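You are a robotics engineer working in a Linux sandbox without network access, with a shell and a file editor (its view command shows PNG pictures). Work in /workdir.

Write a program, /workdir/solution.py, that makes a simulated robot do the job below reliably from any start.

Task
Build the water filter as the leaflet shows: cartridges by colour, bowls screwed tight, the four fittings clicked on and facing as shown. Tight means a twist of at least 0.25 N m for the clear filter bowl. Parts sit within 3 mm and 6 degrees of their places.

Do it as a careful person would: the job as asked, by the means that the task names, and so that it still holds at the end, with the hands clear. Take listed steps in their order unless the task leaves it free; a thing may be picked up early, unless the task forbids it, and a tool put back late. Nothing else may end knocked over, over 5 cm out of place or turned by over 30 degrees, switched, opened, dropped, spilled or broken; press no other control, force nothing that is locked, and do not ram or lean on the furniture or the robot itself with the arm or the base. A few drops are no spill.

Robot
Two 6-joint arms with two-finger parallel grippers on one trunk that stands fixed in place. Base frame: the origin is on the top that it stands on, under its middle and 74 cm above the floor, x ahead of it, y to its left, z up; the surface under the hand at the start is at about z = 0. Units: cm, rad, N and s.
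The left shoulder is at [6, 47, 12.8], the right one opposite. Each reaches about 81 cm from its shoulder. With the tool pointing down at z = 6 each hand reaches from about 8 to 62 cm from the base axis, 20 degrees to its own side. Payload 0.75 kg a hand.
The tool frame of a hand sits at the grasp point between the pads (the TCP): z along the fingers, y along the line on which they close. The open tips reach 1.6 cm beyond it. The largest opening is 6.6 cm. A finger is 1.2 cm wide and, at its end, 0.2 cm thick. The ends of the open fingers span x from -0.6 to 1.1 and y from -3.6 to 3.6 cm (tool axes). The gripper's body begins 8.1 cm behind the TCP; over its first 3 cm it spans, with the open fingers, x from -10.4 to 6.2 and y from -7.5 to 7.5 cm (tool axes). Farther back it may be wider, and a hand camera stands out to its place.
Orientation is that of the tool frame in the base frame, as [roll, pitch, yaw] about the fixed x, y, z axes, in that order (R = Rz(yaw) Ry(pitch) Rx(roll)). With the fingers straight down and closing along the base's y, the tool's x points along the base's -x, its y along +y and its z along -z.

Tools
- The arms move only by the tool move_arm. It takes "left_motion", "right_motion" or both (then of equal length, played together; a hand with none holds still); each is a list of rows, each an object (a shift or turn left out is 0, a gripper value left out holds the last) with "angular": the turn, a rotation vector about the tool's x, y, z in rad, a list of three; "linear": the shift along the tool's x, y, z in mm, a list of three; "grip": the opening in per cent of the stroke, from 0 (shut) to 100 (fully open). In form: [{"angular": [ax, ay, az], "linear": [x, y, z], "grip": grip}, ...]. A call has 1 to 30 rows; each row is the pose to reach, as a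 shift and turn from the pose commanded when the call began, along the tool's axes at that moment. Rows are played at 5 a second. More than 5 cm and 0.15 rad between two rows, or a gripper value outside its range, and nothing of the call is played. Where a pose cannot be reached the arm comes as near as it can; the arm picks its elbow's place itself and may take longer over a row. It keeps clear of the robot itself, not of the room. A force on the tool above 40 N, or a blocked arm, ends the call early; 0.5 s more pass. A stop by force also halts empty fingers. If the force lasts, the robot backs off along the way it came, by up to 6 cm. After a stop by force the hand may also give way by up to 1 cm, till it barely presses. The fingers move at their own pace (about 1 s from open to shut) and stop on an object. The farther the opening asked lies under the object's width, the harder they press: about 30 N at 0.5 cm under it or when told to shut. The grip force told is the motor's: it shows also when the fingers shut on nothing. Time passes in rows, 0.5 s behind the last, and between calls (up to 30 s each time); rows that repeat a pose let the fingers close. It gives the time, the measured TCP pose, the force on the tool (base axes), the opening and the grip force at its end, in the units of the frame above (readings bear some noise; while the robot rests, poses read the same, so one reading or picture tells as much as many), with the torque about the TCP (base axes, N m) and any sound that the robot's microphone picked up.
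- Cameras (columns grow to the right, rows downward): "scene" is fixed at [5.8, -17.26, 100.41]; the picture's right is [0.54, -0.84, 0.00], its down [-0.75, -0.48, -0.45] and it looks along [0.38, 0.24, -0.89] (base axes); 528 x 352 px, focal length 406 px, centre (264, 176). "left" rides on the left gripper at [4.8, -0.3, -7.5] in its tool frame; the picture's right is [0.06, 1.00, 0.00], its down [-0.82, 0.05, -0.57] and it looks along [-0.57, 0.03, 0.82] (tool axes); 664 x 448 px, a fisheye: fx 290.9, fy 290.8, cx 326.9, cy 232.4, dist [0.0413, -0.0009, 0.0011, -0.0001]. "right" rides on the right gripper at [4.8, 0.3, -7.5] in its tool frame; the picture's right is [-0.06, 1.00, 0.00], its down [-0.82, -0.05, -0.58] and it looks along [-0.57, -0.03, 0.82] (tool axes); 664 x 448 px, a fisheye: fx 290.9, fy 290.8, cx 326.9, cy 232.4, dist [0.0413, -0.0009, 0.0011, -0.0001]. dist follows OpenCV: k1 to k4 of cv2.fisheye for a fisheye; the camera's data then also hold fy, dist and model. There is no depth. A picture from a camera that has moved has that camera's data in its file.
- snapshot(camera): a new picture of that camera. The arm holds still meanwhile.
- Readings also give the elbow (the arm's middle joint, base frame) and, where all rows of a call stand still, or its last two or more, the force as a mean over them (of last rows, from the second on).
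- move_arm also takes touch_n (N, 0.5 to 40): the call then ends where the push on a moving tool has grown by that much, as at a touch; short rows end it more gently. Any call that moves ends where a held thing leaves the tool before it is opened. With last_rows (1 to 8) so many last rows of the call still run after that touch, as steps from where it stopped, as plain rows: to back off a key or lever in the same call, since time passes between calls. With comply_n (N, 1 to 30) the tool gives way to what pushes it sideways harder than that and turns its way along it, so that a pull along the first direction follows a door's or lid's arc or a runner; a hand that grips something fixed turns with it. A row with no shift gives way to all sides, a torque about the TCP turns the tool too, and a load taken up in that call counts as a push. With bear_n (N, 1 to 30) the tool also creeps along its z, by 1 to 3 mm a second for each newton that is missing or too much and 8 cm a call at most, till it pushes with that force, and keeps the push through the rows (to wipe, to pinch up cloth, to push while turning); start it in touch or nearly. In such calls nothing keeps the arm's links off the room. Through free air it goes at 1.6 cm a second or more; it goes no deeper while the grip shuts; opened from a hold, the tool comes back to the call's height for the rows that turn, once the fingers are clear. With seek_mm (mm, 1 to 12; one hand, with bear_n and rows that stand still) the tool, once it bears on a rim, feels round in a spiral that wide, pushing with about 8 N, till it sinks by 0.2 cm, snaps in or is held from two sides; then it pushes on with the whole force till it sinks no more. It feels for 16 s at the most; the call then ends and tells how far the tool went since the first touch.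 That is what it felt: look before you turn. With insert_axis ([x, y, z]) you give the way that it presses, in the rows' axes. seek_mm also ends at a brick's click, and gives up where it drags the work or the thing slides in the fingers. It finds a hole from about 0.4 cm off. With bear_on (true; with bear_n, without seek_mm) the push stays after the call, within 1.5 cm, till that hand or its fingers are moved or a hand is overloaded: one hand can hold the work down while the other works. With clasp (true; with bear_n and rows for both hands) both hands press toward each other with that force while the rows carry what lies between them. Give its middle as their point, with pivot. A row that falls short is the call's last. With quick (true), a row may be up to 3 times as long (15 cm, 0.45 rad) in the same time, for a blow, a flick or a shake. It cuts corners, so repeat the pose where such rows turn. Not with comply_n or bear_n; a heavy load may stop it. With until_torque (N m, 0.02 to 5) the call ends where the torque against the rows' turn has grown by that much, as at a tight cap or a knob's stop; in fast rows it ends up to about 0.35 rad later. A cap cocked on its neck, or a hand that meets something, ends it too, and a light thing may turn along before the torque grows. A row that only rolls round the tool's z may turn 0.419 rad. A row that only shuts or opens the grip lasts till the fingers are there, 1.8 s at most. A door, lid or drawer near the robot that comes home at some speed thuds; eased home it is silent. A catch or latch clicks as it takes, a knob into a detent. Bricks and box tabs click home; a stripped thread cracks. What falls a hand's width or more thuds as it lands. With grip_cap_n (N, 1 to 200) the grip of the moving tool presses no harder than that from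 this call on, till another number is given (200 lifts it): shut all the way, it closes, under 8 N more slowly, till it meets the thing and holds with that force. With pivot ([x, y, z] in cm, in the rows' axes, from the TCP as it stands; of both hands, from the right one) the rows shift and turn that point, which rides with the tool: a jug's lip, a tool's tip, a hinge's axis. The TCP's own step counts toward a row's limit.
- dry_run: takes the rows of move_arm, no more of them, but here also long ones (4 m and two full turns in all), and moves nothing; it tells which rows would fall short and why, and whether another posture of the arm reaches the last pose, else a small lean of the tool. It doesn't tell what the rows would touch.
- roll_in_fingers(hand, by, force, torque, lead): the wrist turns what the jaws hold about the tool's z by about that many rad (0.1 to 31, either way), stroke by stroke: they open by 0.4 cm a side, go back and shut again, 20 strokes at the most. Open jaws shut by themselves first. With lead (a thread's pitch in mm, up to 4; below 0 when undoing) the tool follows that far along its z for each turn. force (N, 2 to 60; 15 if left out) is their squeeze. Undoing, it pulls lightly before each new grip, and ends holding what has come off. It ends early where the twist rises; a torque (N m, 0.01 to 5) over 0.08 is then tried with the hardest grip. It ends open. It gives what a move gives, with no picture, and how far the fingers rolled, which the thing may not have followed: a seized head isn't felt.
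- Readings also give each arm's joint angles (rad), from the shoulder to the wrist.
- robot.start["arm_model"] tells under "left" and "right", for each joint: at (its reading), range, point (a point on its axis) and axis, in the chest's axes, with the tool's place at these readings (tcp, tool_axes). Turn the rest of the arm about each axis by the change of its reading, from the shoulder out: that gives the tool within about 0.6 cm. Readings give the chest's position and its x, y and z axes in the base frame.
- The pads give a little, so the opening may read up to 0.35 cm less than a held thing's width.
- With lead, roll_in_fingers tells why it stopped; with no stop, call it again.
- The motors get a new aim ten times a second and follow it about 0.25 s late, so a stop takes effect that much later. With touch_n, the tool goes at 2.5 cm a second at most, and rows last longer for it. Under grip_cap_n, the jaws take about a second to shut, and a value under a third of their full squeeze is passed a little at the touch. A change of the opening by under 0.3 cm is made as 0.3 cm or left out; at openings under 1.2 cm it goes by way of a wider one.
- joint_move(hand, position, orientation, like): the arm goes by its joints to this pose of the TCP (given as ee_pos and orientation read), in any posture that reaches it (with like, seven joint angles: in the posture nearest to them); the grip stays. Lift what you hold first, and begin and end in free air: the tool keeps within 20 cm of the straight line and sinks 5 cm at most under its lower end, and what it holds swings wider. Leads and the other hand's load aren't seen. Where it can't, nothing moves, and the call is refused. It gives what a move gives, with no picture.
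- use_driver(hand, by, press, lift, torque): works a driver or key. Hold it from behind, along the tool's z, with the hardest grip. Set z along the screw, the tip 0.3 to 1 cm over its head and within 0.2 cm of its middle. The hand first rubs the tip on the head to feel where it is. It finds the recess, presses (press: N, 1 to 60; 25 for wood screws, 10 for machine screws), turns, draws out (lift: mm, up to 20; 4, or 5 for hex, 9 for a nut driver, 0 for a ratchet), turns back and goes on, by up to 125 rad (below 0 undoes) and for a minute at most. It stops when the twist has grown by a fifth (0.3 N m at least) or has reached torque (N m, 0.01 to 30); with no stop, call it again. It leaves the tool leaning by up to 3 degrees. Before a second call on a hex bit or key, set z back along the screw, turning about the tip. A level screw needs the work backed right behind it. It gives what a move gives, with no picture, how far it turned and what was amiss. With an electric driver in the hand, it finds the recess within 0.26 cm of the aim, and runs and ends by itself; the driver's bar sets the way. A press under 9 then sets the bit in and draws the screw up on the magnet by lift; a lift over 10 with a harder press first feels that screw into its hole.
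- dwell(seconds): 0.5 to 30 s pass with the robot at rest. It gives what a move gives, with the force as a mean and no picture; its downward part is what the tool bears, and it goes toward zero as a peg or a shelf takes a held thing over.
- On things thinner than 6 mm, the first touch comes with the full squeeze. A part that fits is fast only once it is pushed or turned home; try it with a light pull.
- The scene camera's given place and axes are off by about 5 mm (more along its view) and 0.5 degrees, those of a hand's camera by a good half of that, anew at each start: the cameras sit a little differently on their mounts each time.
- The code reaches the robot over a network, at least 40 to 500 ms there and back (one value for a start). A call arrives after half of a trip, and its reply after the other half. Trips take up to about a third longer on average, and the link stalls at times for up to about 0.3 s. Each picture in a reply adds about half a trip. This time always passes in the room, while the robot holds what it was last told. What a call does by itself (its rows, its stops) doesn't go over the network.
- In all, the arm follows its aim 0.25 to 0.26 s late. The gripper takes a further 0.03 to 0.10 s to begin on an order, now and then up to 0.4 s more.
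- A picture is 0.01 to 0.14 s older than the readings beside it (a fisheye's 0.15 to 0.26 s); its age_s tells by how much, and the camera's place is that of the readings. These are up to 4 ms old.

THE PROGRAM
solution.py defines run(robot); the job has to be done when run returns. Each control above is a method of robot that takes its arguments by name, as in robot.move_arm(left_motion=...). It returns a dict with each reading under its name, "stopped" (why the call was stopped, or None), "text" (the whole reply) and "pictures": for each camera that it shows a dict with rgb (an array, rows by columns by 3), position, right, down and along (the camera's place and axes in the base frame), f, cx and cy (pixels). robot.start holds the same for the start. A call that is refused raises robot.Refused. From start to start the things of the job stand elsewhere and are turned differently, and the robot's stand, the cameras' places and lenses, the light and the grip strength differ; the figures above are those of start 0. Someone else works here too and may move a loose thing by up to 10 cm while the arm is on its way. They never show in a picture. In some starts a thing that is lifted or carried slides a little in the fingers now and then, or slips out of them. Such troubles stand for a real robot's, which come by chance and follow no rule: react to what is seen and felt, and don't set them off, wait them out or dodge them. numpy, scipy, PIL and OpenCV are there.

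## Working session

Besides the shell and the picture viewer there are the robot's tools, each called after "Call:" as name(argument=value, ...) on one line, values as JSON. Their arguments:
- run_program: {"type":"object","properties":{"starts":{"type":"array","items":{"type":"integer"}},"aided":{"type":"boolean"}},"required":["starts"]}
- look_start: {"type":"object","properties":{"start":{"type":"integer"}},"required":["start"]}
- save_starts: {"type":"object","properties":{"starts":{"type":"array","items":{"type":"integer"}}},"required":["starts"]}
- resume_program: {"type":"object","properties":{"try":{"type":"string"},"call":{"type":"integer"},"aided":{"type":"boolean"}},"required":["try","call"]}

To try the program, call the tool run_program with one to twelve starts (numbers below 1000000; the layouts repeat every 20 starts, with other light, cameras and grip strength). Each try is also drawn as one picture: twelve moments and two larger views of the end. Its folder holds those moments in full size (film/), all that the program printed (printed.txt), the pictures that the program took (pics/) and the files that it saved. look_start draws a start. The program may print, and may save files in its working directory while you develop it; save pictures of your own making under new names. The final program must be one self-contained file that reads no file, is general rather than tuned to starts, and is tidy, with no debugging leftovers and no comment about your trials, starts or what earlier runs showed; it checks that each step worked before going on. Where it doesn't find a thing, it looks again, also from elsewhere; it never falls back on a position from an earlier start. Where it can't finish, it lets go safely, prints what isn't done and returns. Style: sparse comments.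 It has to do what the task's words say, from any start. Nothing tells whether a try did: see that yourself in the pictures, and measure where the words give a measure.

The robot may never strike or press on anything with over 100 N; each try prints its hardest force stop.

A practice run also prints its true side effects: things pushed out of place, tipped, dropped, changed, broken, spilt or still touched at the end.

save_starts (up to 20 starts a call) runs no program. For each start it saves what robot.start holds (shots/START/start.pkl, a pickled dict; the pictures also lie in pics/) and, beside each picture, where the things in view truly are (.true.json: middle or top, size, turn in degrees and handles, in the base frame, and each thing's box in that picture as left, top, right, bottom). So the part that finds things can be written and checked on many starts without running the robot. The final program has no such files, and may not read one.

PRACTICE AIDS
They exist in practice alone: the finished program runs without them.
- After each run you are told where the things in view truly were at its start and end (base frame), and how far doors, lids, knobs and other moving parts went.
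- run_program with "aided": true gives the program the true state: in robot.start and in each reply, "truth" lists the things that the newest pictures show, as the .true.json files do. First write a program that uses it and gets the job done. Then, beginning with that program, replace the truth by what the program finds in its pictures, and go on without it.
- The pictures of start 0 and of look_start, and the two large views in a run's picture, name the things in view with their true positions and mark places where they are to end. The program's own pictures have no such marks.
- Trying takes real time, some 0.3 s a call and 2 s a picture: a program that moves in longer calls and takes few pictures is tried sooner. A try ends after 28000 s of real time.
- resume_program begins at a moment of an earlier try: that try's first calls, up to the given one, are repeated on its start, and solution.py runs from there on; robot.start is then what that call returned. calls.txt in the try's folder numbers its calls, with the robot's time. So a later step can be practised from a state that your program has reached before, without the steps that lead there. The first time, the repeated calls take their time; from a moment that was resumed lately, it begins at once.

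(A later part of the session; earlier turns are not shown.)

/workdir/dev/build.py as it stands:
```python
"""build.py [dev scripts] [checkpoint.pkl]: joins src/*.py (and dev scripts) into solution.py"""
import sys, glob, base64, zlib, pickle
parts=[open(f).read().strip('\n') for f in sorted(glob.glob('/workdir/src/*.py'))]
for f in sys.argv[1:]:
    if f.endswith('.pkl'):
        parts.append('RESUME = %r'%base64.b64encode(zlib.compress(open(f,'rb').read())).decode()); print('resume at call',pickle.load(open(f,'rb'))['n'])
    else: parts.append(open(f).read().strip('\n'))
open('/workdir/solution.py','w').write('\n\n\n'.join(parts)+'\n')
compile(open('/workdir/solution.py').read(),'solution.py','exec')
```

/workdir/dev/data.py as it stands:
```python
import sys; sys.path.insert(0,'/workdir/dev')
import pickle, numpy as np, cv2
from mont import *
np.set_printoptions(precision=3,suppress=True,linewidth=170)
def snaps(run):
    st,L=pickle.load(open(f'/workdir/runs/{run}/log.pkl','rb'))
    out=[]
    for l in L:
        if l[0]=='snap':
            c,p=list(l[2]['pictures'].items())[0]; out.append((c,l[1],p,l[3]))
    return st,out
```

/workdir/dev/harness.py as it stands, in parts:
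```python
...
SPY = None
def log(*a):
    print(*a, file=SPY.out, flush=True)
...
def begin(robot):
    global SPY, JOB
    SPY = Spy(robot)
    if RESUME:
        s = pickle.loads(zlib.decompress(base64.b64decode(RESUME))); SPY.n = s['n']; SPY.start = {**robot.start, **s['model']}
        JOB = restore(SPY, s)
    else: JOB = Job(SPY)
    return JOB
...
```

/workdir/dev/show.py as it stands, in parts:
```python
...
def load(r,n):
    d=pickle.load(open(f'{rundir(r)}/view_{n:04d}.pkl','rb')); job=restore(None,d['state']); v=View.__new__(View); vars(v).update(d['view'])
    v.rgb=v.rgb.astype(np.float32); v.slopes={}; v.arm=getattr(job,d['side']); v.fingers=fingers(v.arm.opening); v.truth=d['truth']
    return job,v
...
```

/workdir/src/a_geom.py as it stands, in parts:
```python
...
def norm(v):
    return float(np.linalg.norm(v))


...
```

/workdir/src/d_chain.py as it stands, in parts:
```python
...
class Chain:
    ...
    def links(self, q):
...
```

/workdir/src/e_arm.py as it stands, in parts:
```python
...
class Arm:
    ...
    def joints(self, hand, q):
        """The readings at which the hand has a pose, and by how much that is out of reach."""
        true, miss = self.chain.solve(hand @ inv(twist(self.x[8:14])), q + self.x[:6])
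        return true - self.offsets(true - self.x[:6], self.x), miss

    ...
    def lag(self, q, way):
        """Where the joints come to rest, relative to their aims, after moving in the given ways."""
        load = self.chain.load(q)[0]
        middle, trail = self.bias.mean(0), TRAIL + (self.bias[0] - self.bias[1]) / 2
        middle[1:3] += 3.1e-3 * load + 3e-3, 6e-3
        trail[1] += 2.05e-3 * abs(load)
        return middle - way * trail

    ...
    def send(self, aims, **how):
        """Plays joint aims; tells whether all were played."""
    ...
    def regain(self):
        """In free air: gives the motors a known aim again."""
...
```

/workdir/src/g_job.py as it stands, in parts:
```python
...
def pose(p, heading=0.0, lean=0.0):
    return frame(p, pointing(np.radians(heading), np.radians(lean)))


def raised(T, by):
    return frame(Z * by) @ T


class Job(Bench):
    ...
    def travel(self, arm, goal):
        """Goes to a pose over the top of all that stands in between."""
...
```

```bash
cd /workdir; cat runs/010_start0/log.txt | cut -c1-200; python3 dev/show.py 10 -s 0.6 -c 4
```

```text
plan 40 0.9361861570901334 -54.063813842909866
  # 42 move_arm 19  [25.58, 17.45, 5.03] F [-0.2, -1.9, 4.2] T [0.2, -0.11, 0.24] o 2.23 0.1  
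  # 43 snapshot left 1
      fit 43 base 0.00 0 |x|=0.0 
      fit 43 seal ring 1.00 254 |x|=0.4 [ 0.01 -0.03 -0.19  0.33 -0.12  0.  ]
  # 44 move_arm 4  [25.65, 17.47, 3.62] F [-0.1, -1.4, 3.6] T [0.23, -0.09, 0.27] o 2.23 0.1  
  # 45 snapshot left 2
      fit 45 base 0.00 0 |x|=0.0 
      fit 45 seal ring 1.00 191 |x|=0.2 [-0.01  0.12 -0.05  0.04  0.08  0.  ]
  # 46 move_arm 2  [25.57, 17.51, 3.09] F [1.1, 0.8, 7.0] T [0.07, -0.02, 0.13] o 2.21 0.1  
  # 47 move_arm 3 {'grip_cap_n': 10} [25.45, 17.52, 2.81] F [-0.5, -0.4, 2.2] T [0.03, 0.01, 0.08] o 0.48 10.8  
opening 0.48
  # 48 snapshot left 3
      fit 48 seal ring 1.00 109 |x|=3.1 [ 0.92  1.36 -0.32  2.11  0.04 -1.45]
  # 49 move_arm 5  [25.58, 17.42, 5.18] F [0.2, -0.2, -7.2] T [-0.19, 0.09, -0.22] o 0.48 10.2  
  # 50 snapshot left 4
      fit 50 seal ring 1.00 103 |x|=0.6 [ 0.03  0.18  0.01  0.52 -0.06 -0.33]
hold [ 0.44 -2.59  1.02] 0.48 [('red seal ring', [26.7, 30.7, 2.0], -89.0, 0), ('red seal ring', [26.8, 23.2, 2.0], -89.0, 0), ('red seal ring', [26.8, 15.7, 4.4], -93.0, 6)]
  # 51 move_arm 4  [25.65, 17.54, 9.13] F [0.1, 0.0, -7.2] T [-0.21, 0.03, -0.26] o 0.48 10.1  
  # 52 move_arm 23  [43.95, -10.09, 8.41] F [0.0, -2.0, 3.8] T [0.25, 0.21, 0.14] o 0.51 10.1  
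  # 53 snapshot left 5
      fit 53 base 0.99 126 |x|=0.7 
      fit 53 seal ring 0.97 106 |x|=0.1 [ 0.03 -0.02 -0.05  0.02 -0.04  0.02]
   off [-0.25 -0.24 -0.45] [-1.53  1.86  3.59]
  # 54 move_arm 2  [43.79, -10.23, 7.85] F [-1.8, 3.6, 1.9] T [0.23, 0.21, 0.14] o 0.51 10.2  
  # 55 move_arm 2  [43.67, -10.37, 7.92] F [1.6, -2.5, -5.2] T [-0.2, -0.15, -0.14] o 0.51 10.6  
  # 56 move_arm 2  [43.67, -10.39, 8.0] F [3.8, -6.8, -4.3] T [0.01, -0.01, 0.0] o 0.48 9.9  
  # 57 move_arm 2  [43.69, -10.34, 8.14] F [9.5, -19.1, -1.6] T [0.24, 0.17, 0.16] o 0.48 10.7  
  # 58 move_arm 2  [43.73, -10.21, 8.03] F [1.6, -1.6, 2.9] T [-0.11, 0.06, -0.01] o 0.48 10.1  
  # 59 move_arm 2  [43.64, -10.2, 7.77] F [-2.3, 6.8, 1.9] T [-0.27, 0.0, -0.14] o 0.48 9.8  
  # 60 snapshot left 6
      fit 60 base 0.94 119 |x|=0.6 
      fit 60 seal ring 0.99 102 |x|=0.1 [ 0.03  0.03 -0.03  0.03 -0.01 -0.06]
   off [ 0.05 -0.12  0.2 ] [-5.15  3.27 -0.75]
  # 61 move_arm 2  [43.77, -10.07, 7.58] F [-7.9, 15.1, 0.0] T [-0.17, -0.13, -0.12] o 0.51 9.9  
  # 62 move_arm 2  [43.75, -10.57, 8.48] F [0.0, 0.6, -4.3] T [-0.02, -0.09, -0.03] o 0.51 10.0  
  # 63 move_arm 2  [43.58, -10.1, 7.44] F [2.0, -4.3, 3.3] T [0.27, 0.13, 0.13] o 0.51 9.8  
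  # 64 move_arm 2  [43.96, -10.11, 8.05] F [-7.3, 13.4, -1.7] T [-0.23, -0.17, -0.12] o 0.48 10.3  
  # 65 move_arm 2  [43.84, -10.07, 7.26] F [5.2, -6.9, 7.5] T [0.26, 0.12, 0.13] o 0.48 9.5  
  # 66 move_arm 2  [43.73, -10.26, 8.0] F [-0.2, 0.9, -6.6] T [-0.21, -0.17, -0.1] o 0.48 9.9  
  # 67 snapshot left 7
      fit 67 base 0.97 122 |x|=0.8 
      fit 67 seal ring 0.98 96 |x|=0.9 [-0.01  0.32  0.05  0.65  0.01 -0.58]
   off [-0.02 -0.04 -0.1 ] [ 13.74 -22.79   0.95]
  # 68 move_arm 2  [43.84, -10.27, 7.84] F [-3.0, 7.4, 1.6] T [0.04, 0.11, 0.06] o 0.48 9.7  
  # 69 move_arm 2  [43.67, -10.4, 8.2] F [6.3, -10.2, -4.3] T [-0.04, 0.07, 0.01] o 0.48 10.0  
  # 70 move_arm 2  [43.75, -10.21, 7.39] F [-5.1, 9.6, 0.7] T [-0.14, -0.13, -0.14] o 0.48 9.8  
  # 71 move_arm 2  [43.53, -10.32, 8.02] F [1.7, -2.7, -5.7] T [-0.24, -0.07, -0.13] o 0.48 9.6  
  # 72 move_arm 2  [43.51, -10.38, 7.96] F [-6.3, 14.0, -0.1] T [0.29, 0.09, 0.17] o 0.48 9.5  
  # 73 move_arm 2  [43.59, -10.44, 7.97] F [-0.7, 1.7, 3.4] T [-0.03, 0.01, 0.0] o 0.48 9.0  
  # 74 snapshot left 8
      fit 74 base 0.94 121 |x|=1.1 
      fit 74 seal ring 1.00 98 |x|=0.1 [ 0.05  0.   -0.04  0.09 -0.05 -0.07]
   off [ 0.08  0.1  -0.02] [ 9.06 -2.28  1.81]
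  # 75 move_arm 2  [43.62, -10.25, 7.73] F [-7.4, 15.4, -0.1] T [-0.29, -0.03, -0.11] o 0.48 10.3  
  # 76 move_arm 2  [43.86, -10.49, 8.22] F [-5.5, 9.4, -2.9] T [0.2, 0.02, 0.1] o 0.48 9.8  
  # 77 move_arm 2  [43.79, -10.56, 8.3] F [3.9, -5.4, -2.7] T [-0.12, -0.09, -0.17] o 0.48 10.0  
  # 78 move_arm 2  [43.62, -10.39, 7.86] F [9.1, -17.0, -2.0] T [-0.08, 0.02, -0.05] o 0.48 10.0  
  # 79 move_arm 3  [43.58, -10.38, 7.29] F [-1.8, -0.5, 5.9] T [0.26, 0.2, 0.12] o 0.48 10.2  
  err [0.12 0.07 0.04]
  # 80 move_arm 3  [43.59, -10.47, 7.28] F [3.5, -10.2, 4.3] T [0.27, 0.1, 0.19] o 0.48 10.0  
  err [ 0.32  0.32 -0.3 ]
  # 81 snapshot left 9
      fit 81 base 0.97 111 |x|=0.9 
      fit 81 seal ring 0.94 93 |x|=0.1 [ 0.01  0.01  0.    0.07 -0.03  0.04]
before release [-0.22 -0.21  0.31]
  # 82 move_arm 3 {'grip_cap_n': 200} [43.88, -10.26, 7.27] F [0.2, -0.8, 0.3] T [-0.19, -0.13, -0.15] o 1.61 0.2  
  # 83 snapshot left 10
  # 84 move_arm 6  [43.82, -10.2, 10.13] F [0.2, -0.4, -6.6] T [-0.19, -0.18, -0.13] o 1.59 0.1  
  # 85 snapshot left 11
      fit 85 base 0.97 145 |x|=0.5 
      fit 85 seal ring 0.46 51 |x|=3.3 [-0.26 -2.14  0.63  1.89 -1.5   0.  ]
after [-0.06 -0.43  0.13] 0.45535714285714285 [('red seal ring', [26.7, 30.7, 2.0], -89.0, 0), ('red seal ring', [26.8, 23.2, 2.0], -89.0, 0), ('red seal ring', [43.0, -11.0, 4.5], -151.0, 16)] [('wat
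CHECKPOINT ring2 85 clock 163.0
plan 15 0.9380966605595472 -14.061903339440454
  # 86 move_arm 3  [43.86, -10.16, 12.7] F [0.1, 0.4, -5.7] T [-0.23, -0.18, -0.09] o 2.3 0.1  
  # 87 move_arm 30  [26.52, 25.27, 5.21] F [0.5, -1.1, 5.2] T [0.26, 0.15, 0.08] o 2.3 0.1  
  # 88 move_arm 1  [26.49, 25.32, 5.17] F [0.5, -0.1, 4.8] T [0.26, 0.17, 0.09] o 2.3 0.1  
  # 89 snapshot left 12
      fit 89 base 0.00 0 |x|=0.0 
      fit 89 seal ring 1.00 196 |x|=0.2 [ 0.05 -0.07 -0.15 -0.02  0.    0.  ]
  # 90 move_arm 4  [26.51, 25.14, 3.71] F [0.9, -0.2, 5.2] T [0.29, 0.14, 0.09] o 2.3 0.0  
  # 91 snapshot left 13
      fit 91 base 0.00 0 |x|=0.0 
      fit 91 seal ring 1.00 186 |x|=0.3 [ 0.04  0.07 -0.02  0.14 -0.24  0.  ]
  # 92 move_arm 2  [26.59, 25.18, 3.23] F [-0.2, 0.2, 6.8] T [0.23, 0.21, 0.12] o 2.28 0.1  
  # 93 move_arm 3 {'grip_cap_n': 10} [26.59, 25.18, 3.09] F [1.6, -2.8, 4.3] T [0.25, 0.18, 0.13] o 0.46 10.1  
opening 0.46
  # 94 snapshot left 14
      fit 94 seal ring 1.00 128 |x|=0.5 [-0.14  0.32 -0.08  0.28  0.07 -0.09]
  # 95 move_arm 5  [26.74, 25.15, 5.47] F [-0.1, -0.2, -7.9] T [-0.25, -0.16, -0.1] o 0.46 10.0  
  # 96 snapshot left 15
      fit 96 seal ring 1.00 127 |x|=0.5 [-0.01  0.16 -0.01  0.47 -0.02 -0.11]
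hold [ 0.46 -2.6   1.06] 0.46 [('red seal ring', [26.7, 30.7, 2.0], -89.0, 0), ('red seal ring', [27.0, 23.2, 4.5], -88.0, 2), ('red seal ring', [43.0, -11.0, 4.5], -151.0, 16)]
  # 97 move_arm 6  [26.86, 25.26, 12.6] F [1.2, -0.4, -6.9] T [-0.22, -0.22, -0.06] o 0.46 9.7  
  # 98 move_arm 24  [43.09, -0.94, 8.13] F [-8.7, 13.2, -1.5] T [-0.26, -0.2, -0.08] o 0.46 9.6  
  # 99 snapshot left 16
      fit 99 base 0.98 202 |x|=1.1 
      fit 99 seal ring 1.00 127 |x|=0.1 [ 0.03  0.03  0.02  0.09 -0.05 -0.04]
   off [ 0.1  -0.21 -0.38] [6.11 4.29 3.01]
  # 100 move_arm 2  [43.19, -0.88, 7.22] F [-6.3, 11.6, -0.7] T [-0.19, -0.2, -0.04] o 0.46 9.8  
  # 101 move_arm 2  [43.0, -0.93, 7.13] F [-5.5, 10.3, -0.9] T [-0.26, -0.22, -0.07] o 0.46 9.8  
  # 102 move_arm 2  [43.01, -0.9, 6.91] F [-4.2, 6.8, -0.2] T [-0.24, -0.15, -0.03] o 0.46 10.0  
  # 103 move_arm 3  [43.15, -1.02, 7.38] F [1.5, -4.0, -4.3] T [0.23, 0.16, 0.05] o 0.46 10.1  
  # 104 move_arm 2  [43.24, -1.12, 7.77] F [0.2, -1.3, -4.3] T [0.29, 0.19, 0.15] o 0.46 9.7  
  # 105 move_arm 3  [43.19, -0.87, 6.87] F [-3.7, 7.1, 2.0] T [-0.14, -0.09, -0.12] o 0.46 9.4  
  err [ 0.06 -0.26  0.29]
  # 106 move_arm 2  [43.31, -0.8, 6.94] F [10.5, -16.9, -0.6] T [0.33, 0.13, 0.11] o 0.46 10.1  
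  err [ 0.   -0.06 -0.13]
  # 107 snapshot left 17
      fit 107 base 0.95 198 |x|=0.5 
      fit 107 seal ring 0.85 104 |x|=2.3 [-0.19  0.92  0.29  1.93  0.22 -0.6 ]
before release [0.13 0.14 0.17]
  # 108 move_arm 3 {'grip_cap_n': 200} [43.46, -0.73, 7.21] F [10.7, -17.4, -0.3] T [0.28, 0.11, 0.07] o 1.56 0.0  
  # 109 snapshot left 18
```

View /workdir/v/a.png

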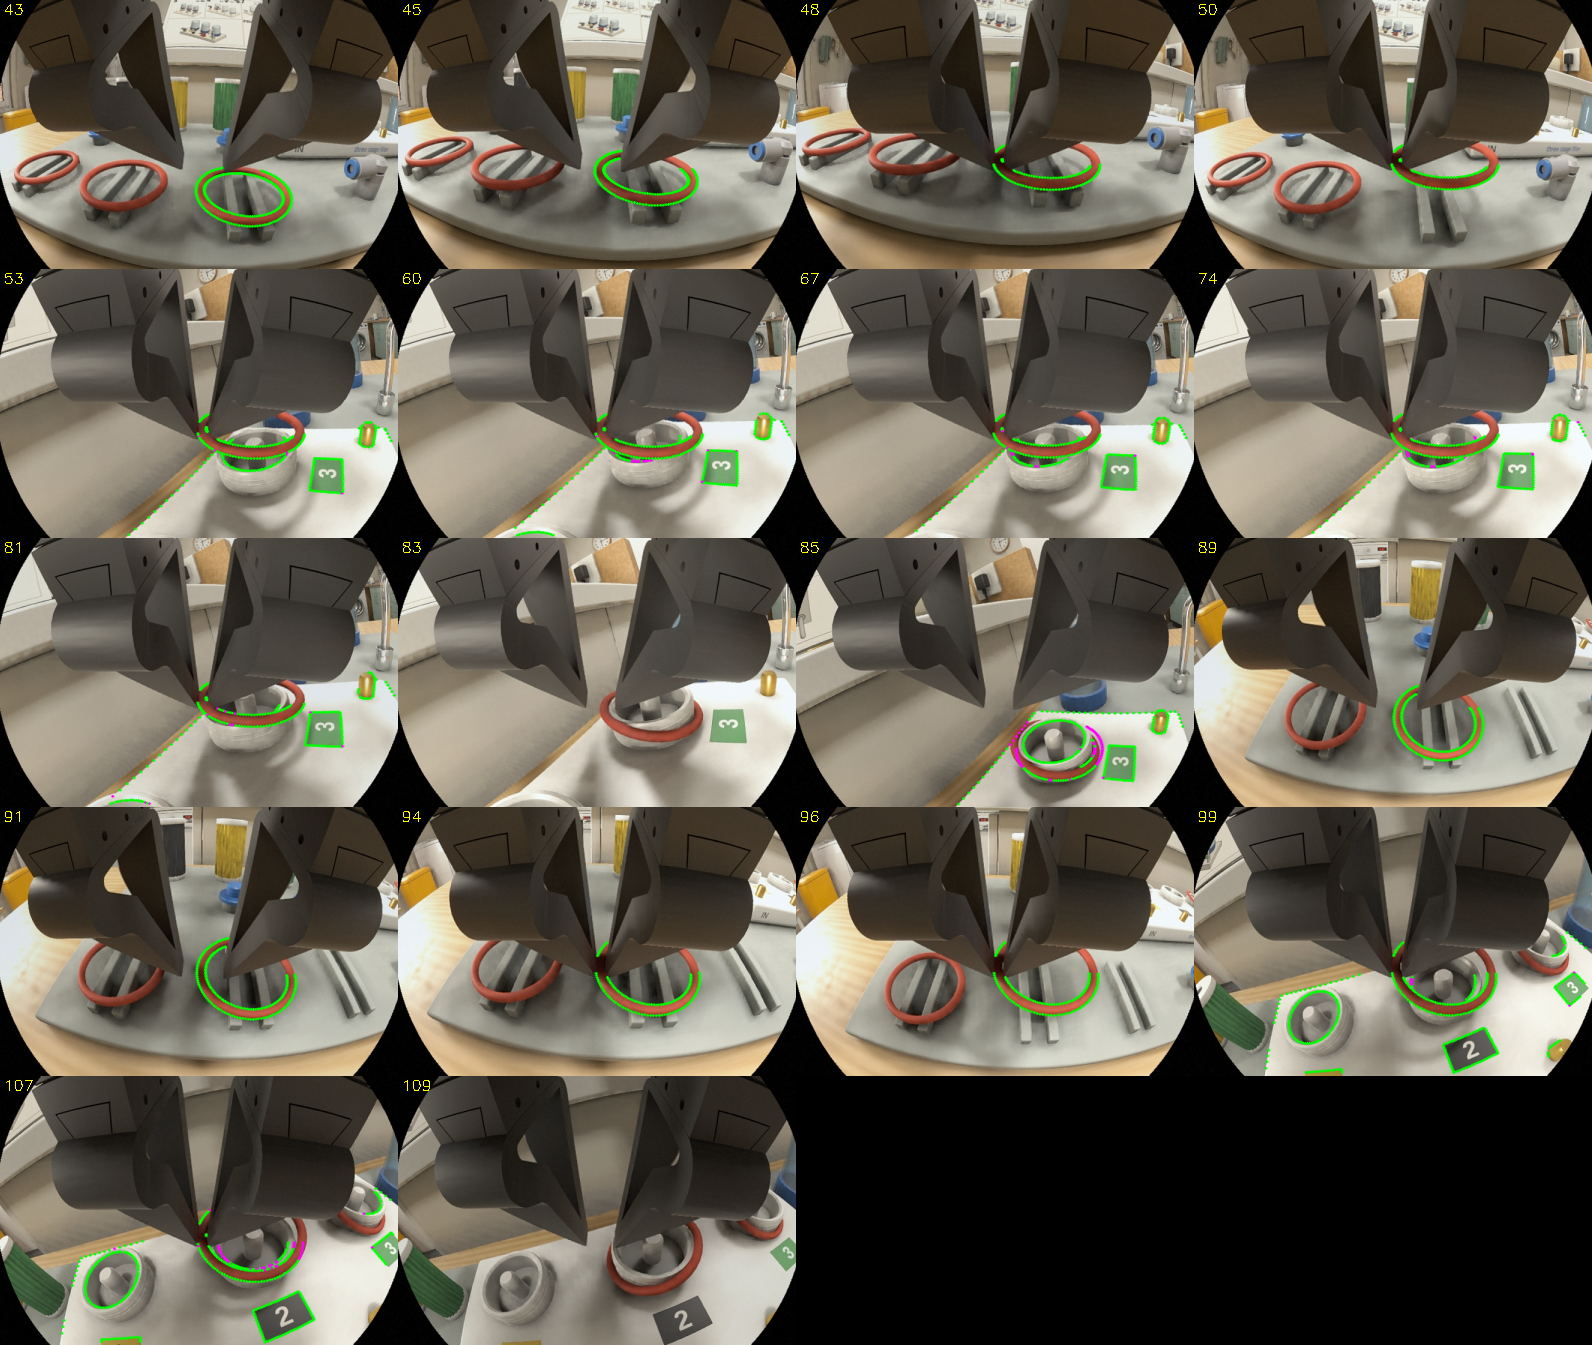

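```bash
cd /workdir; python3 dev/show.py 10 81 83 85 107 109 99 -s 2.2 -c 3 -p --crop 290 200 530 420; ls runs/010_start0 runs/010_start0/film; cat dev/vis.py
```

```text
runs/010_start0:
calls.txt
ck_ring2.pkl
film
film.png
fits_0043.pkl
fits_0045.pkl
fits_0048.pkl
fits_0050.pkl
fits_0053.pkl
fits_0060.pkl
fits_0067.pkl
fits_0074.pkl
fits_0081.pkl
fits_0085.pkl
fits_0089.pkl
fits_0091.pkl
fits_0094.pkl
fits_0096.pkl
fits_0099.pkl
fits_0107.pkl
log.txt
pics
printed.txt
solution.py
view_0043.pkl
view_0045.pkl
view_0048.pkl
view_0050.pkl
view_0053.pkl
view_0060.pkl
view_0067.pkl
view_0074.pkl
view_0081.pkl
view_0083.pkl
view_0085.pkl
view_0089.pkl
view_0091.pkl
view_0094.pkl
view_0096.pkl
view_0099.pkl
view_0107.pkl
view_0109.pkl

runs/010_start0/film:
00_95s.png
01_101s.png
02_115s.png
03_123s.png
04_130s.png
05_138s.png
06_155s.png
07_163s.png
08_172s.png
09_182s.png
10_204s.png
11_205s.png
import sys; sys.path.insert(0,'/workdir/dev')
from data import *
import glob,json,time
for _f in sorted(glob.glob('/workdir/src/*.py')): exec(compile(open(_f).read(),_f,'exec'))
def draw(view,items,scale=2,crop=None,flip=True):
    im=cv2.resize(view.rgb.astype(np.uint8),None,fx=scale,fy=scale,interpolation=cv2.INTER_CUBIC)
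    for e in items:
        for i,u in enumerate(e.uv):
            cv2.circle(im,tuple(np.round(((u+.5)*scale-.5)*8).astype(int)),6,(0,255,255),-1,cv2.LINE_AA,3)
            if hasattr(e,'found') and e.sure[i]>0.3: cv2.circle(im,tuple(np.round(((e.found[i]+.5)*scale-.5)*8).astype(int)),5,(255,0,255),-1,cv2.LINE_AA,3)
    if flip: im=im[::-1,::-1]
    if crop: im=im[int(crop[1]*scale):int(crop[3]*scale),int(crop[0]*scale):int(crop[2]*scale)]
    return np.ascontiguousarray(im)
def toolT(r,n): return frame(r[n+'_ee_pos'],Rotation.from_euler('xyz',r[n+'_orientation']).as_matrix())
def sil(p,eye):
    front=p.planes[:,:3]@eye+p.planes[:,3]>0
    rim=front[p.faces[:,0]]!=front[p.faces[:,1]]
    n=unit(np.cross(p.a[rim]-eye,p.b[rim]-eye)); return n*np.sign(n@(eye-p.centre))[:,None]
def sdist(P,T,rays,index):
    eye=inv(T)[:3,3]; loc=rays@T[:3,:3]; r=np.zeros(len(rays))
    for i in set(index):
        m=index==i
        if isinstance(P[i],Tube):
            a,b=P[i].path[:-1]-eye,P[i].path[1:]-eye; L=loc[m][:,None]
            pa=a-(L*a).sum(2,keepdims=True)*L; pb=b-(L*b).sum(2,keepdims=True)*L; d=pb-pa
            t=np.clip(-(pa*d).sum(2)/((d*d).sum(2)+1e-12),0,1)[...,None]; dist=np.linalg.norm(pa+t*d,axis=2)
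            r[m]=291*((dist-P[i].radius)/np.linalg.norm(a,axis=1)).min(1)
        else: r[m]=291*(loc[m]@sil(P[i],eye).T).max(1)
    return r
def bundle(model,D,free,views,Ts,oths,reaches=(14,10,8,6,4,3,2,2),prior=None,fixpose=False):
    D=dict(D); Ts=list(Ts); nf=len(free); D0=dict(D)
    for reach in reaches:
        P=model(D); Pd=[model({**D,k:D[k]+1e-3}) for k in free]
        Js=[];rs=[];ws=[];E=[]
        for j,(v,T,o) in enumerate(zip(views,Ts,oths)):
            e=Edges(v,P,T,o); e.search(reach); E.append(e)
            if not len(e.P): continue
            rays=v.ray(e.found); r=sdist(P,T,rays,e.index); e.r=r
            J=np.zeros((len(r),nf+6*len(views)))
            for k in range(nf): J[:,k]=(sdist(Pd[k],T,rays,e.index)-r)/1e-3
            if not fixpose:
                for k in range(6): J[:,nf+6*j+k]=(sdist(P,twist(1e-4*np.eye(6)[k])@T,rays,e.index)-r)/1e-4
            Js.append(J);rs.append(r);ws.append(e.sure*e.weight)
        J=np.vstack(Js);r=np.concatenate(rs);w0=np.concatenate(ws); s=np.zeros(J.shape[1])
        for width in np.geomspace(reach,max(0.6,reach/4),6):
            w=w0/(1+((r+J@s)/width)**2)**2
            H=J.T@(J*w[:,None])+np.eye(len(s))*20; s=-np.linalg.solve(H,J.T@(w*r))
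        for k,n in enumerate(free): D[n]+=s[k]
        Ts=[twist(s[nf+6*j:nf+6*j+6])@T for j,T in enumerate(Ts)]
    sd=np.sqrt(np.diag(np.linalg.inv(H)))
    print('med',np.median(np.abs(r[w0>0.1])).round(3),' '.join(f'{n}={D[n]:.3f}({sd[k]:.3f})' for k,n in enumerate(free)))
    return D,Ts,E
```

View /workdir/v/a.png

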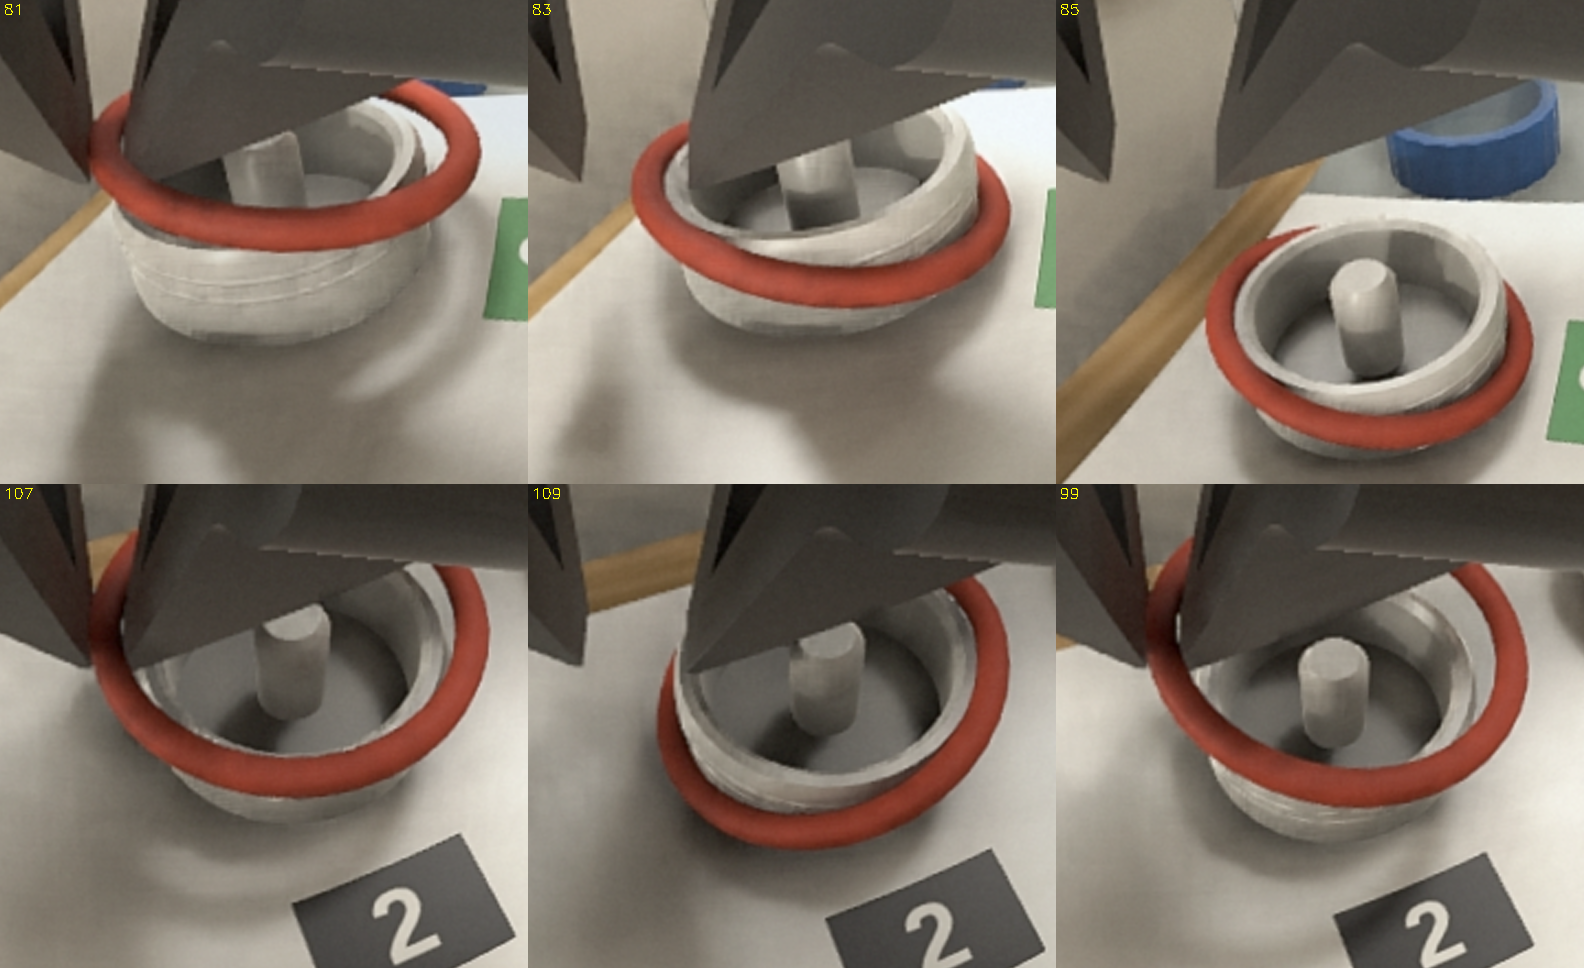

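```bash
cd /workdir; cat dev/x_hyst.py; ls runs; cat runs/010_start0/calls.txt | sed -n 50,60p | cut -c1-400; python3 - <<'E'
import sys; sys.path.insert(0,'dev')
from show import *
job,v=load(10,74); a=job.left
print(a.q,a.bias*1e3,a.chain.range, a.chain.load(a.q))
T,p,ax=a.chain.links(a.q); print(p, np.linalg.norm(np.diff(p,axis=0),axis=1))
job,v=load(10,107); a=job.left
print(a.q,a.bias*1e3)
job,v=load(10,43); a=job.left
print(a.q,a.bias*1e3)
E
```

```text
import pickle
def run(robot):
    st=robot.start; C=Chain(st,'left'); LOG=[]
    def read(r):
        T=frame(r['left_ee_pos'],Rotation.from_euler('xyz',r['left_orientation']).as_matrix())
        return C.solve(T,np.array(r['left_joint angles'])[JOINTS])[0]
    S={'aim':read(st)}
    def send(aims,tag):
        T0=inv(C.pose(S['aim'])); rows=[]
        for a in aims:
            D=T0@C.pose(a); rows.append(dict(linear=list(10*D[:3,3]),angular=list(turn_of(D[:3,:3]))))
        r=robot.move_arm(left_motion=rows); S['aim']=aims[-1]
        if r['stopped'] or 'reach' in r['text']: print(r['text'][:300])
        LOG.append((tag,aims[-1],len(aims),read(r),r['left_joint angles'],r['left_wrist_force'],r['left_torque'],r['clock']))
    robot.move_arm(right_motion=[dict(linear=[0,-20*k,0]) for k in range(1,10)])
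    for j,(p,h,t) in enumerate([((30,28,16),0,0),((41,7,14),-30,0),((42,-10,12),-58,42)]):
        q0,e=C.solve(frame(p,pointing(np.radians(h),np.radians(t))),S['aim']); print(q0.round(2),e)
        send([S['aim']+(q0-S['aim'])*k/20 for k in range(1,21)],(j,'go'))
        amp=np.array([1,4,2.5,1.5,2,1.5])*1e-3
        for k in list(range(1,11))+list(range(9,-11,-1))+list(range(-9,1)):
            send([q0+amp*k],(j,'all'))
        for k in range(3): send([S['aim']]*5,(j,'hold'))
        for k in list(range(1,6))+list(range(4,-6,-1))+list(range(-4,1)):
            send([q0+amp*k*3]*3,(j,'big'))
    pickle.dump(LOG,open('log.pkl','wb'))
002_start1
003_start0
004_start0
005_start0
006_start0
007_start0
008_start0
009_start0
010_start0
50 115.8 s snapshot
51 117.7 s move_arm
52 123.2 s move_arm
53 123.6 s snapshot
54 125.2 s move_arm
55 126.5 s move_arm
56 127.8 s move_arm
57 129.1 s move_arm
58 130.4 s move_arm
59 131.7 s move_arm
60 132.1 s snapshot
[ 1.08  0.85  0.93 -0.48  0.71  0.27] [[-0.35 -5.05  7.14 -1.3  -2.67 -0.73]
 [-1.27 -4.4  10.02  4.22 -0.87  6.25]] [[-3.05  3.05]
 [-1.82  1.22]
 [ 0.03  3.11]
 [-3.05  3.05]
 [-1.83  2.2 ]
 [-3.05  3.05]] [9.42 3.83]
[[ 6.01 46.99  8.02]
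 [ 6.01 46.99 12.82]
 [18.47 23.71 28.26]
 [27.71  6.44 24.21]
 [32.33 -2.19 22.19]
 [38.23 -6.51 14.68]] [ 4.8  30.59 20.   10.   10.47]
[ 1.03  1.07  0.37 -0.37  1.62  0.75] [[  0.16  -2.52   9.61   1.75  -1.38   4.91]
 [ -1.06 -11.26   0.76   2.    -7.46  -2.21]]
[ 1.34  0.11  2.27 -0.99  0.83  2.09] [[ 2.05 -2.07  0.49  2.    1.07  1.79]
 [-0.11 -1.75  1.31  1.91  3.68  1.34]]
```

```bash
cd /workdir; cat > dev/x2.py <<'E'
def run(robot):
    job = begin(robot); arm=job.left; L=[]
    def rec(tag,q0): L.append((tag,q0,arm.aim,arm.q,arm.force,arm.torque,SPY.clock))
    for name,goal in (('N',pose((40,8,12),-20,5)),('F',pose((43,-10,12),-55,45))):
        job.travel(arm,goal); q0=arm.joints(goal,arm.q)[0]; arm.bias*=0
        c=q0-arm.lag(q0,0); band=arm.lag(q0,0)-arm.lag(q0,1); log(q0,band*1e3)
        for k in range(12):
            arm.send([c+band*a*(-1)**i for i,a in enumerate(np.linspace(1.6,0,13)) for _ in range(2)]); rec(name+'A',q0)
        for k in range(3):
            arm.send([arm.aim]*10); rec(name+'Ah',q0)
        up=arm.joints(raised(goal,2.5),q0)[0]
        for k in range(8):
            arm.aim,arm.aim_known=up-arm.lag(up,0),False; arm.regain(); rec(name+'Bu',up)
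            arm.aim,arm.aim_known=c,False; arm.regain(); rec(name+'B',q0)
        way=np.array([1,1,-1,1,1,1.]); far=np.array([6,8,10,12,12,12])*1e-3
        for k in range(10):
            arm.send([q0-way*far-arm.lag(q0,-way)]*3+[q0-way*far*s-arm.lag(q0,way) for s in (0.6,0.3,0,0,0)]+[c]); rec(name+'C',q0)
            arm.send([arm.aim]*8); rec(name+'Ch',q0)
    pickle.dump(L,open('L.pkl','wb'))
E
python3 dev/build.py dev/harness.py dev/x2.py /tmp/ck6.pkl
```

```text
resume at call 41
```

Call:
resume_program(try="006_start0", call=41)

```text
start 0: the program ran to its end; ended at 427 s after 105 calls; force stops 0; side effects: none; picture: runs/011_start0/film.png
truly, at the start (base frame, cm): water filter base middle [40.4, -2.5, 3.3], turned -89.0 degrees; red seal ring middle [26.7, 30.7, 2.0], turned -89.0 degrees; yellow filter cartridge middle [43.3, 23.6, 4.9], turned -89.0 degrees; blue end plug middle [35.2, 30.9, 2.3], turned -89.0 degrees; red seal ring middle [26.8, 23.2, 2.0], turned -89.0 degrees; black filter cartridge middle [43.2, 31.1, 4.9], turned -89.0 degrees; blue end plug middle [35.3, 23.4, 2.3], turned -89.0 degrees; red seal ring middle [27.0, 15.7, 2.0], turned -89.0 degrees; green filter cartridge middle [43.5, 16.1, 4.9], turned -89.0 degrees; blue end plug middle [35.5, 15.9, 2.3], turned -89.0 degrees; clear filter bowl middle [43.8, -22.4, 5.8], turned -89.0 degrees; clear filter bowl middle [44.1, -32.4, 5.8], turned -89.0 degrees; clear filter bowl middle [35.1, -36.1, 5.8], turned -89.0 degrees; grey inlet elbow middle [27.2, 6.0, 2.6], turned -89.0 degrees; filter gauge middle [27.4, -3.8, 3.7], turned -89.0 degrees; red filter lever middle [27.7, -12.3, 2.5], turned -89.0 degrees
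truly, at the end (base frame, cm): water filter base middle [40.4, -2.5, 3.3], turned -89.0 degrees; red seal ring middle [26.7, 30.7, 2.0], turned -89.0 degrees; yellow filter cartridge middle [43.3, 23.6, 4.9], turned -89.0 degrees; blue end plug middle [35.2, 30.9, 2.3], turned -89.0 degrees; red seal ring middle [26.8, 23.2, 2.0], turned -89.0 degrees; black filter cartridge middle [43.2, 31.1, 4.9], turned -89.0 degrees; blue end plug middle [35.3, 23.4, 2.3], turned -89.0 degrees; red seal ring middle [27.0, 15.7, 2.0], turned -89.0 degrees; green filter cartridge middle [43.5, 16.1, 4.9], turned -89.0 degrees; clear filter bowl middle [43.8, -22.4, 5.8], turned -89.0 degrees; clear filter bowl middle [44.1, -32.4, 5.8], turned -89.0 degrees; clear filter bowl middle [35.1, -36.1, 5.8], turned -89.0 degrees; grey inlet elbow middle [27.2, 6.0, 2.6], turned -89.0 degrees; filter gauge middle [27.4, -3.8, 3.7], turned -89.0 degrees; red filter lever middle [27.7, -12.3, 2.5], turned -89.0 degrees; filter spout middle [29.0, -24.3, 6.4], turned -88.0 degrees
```

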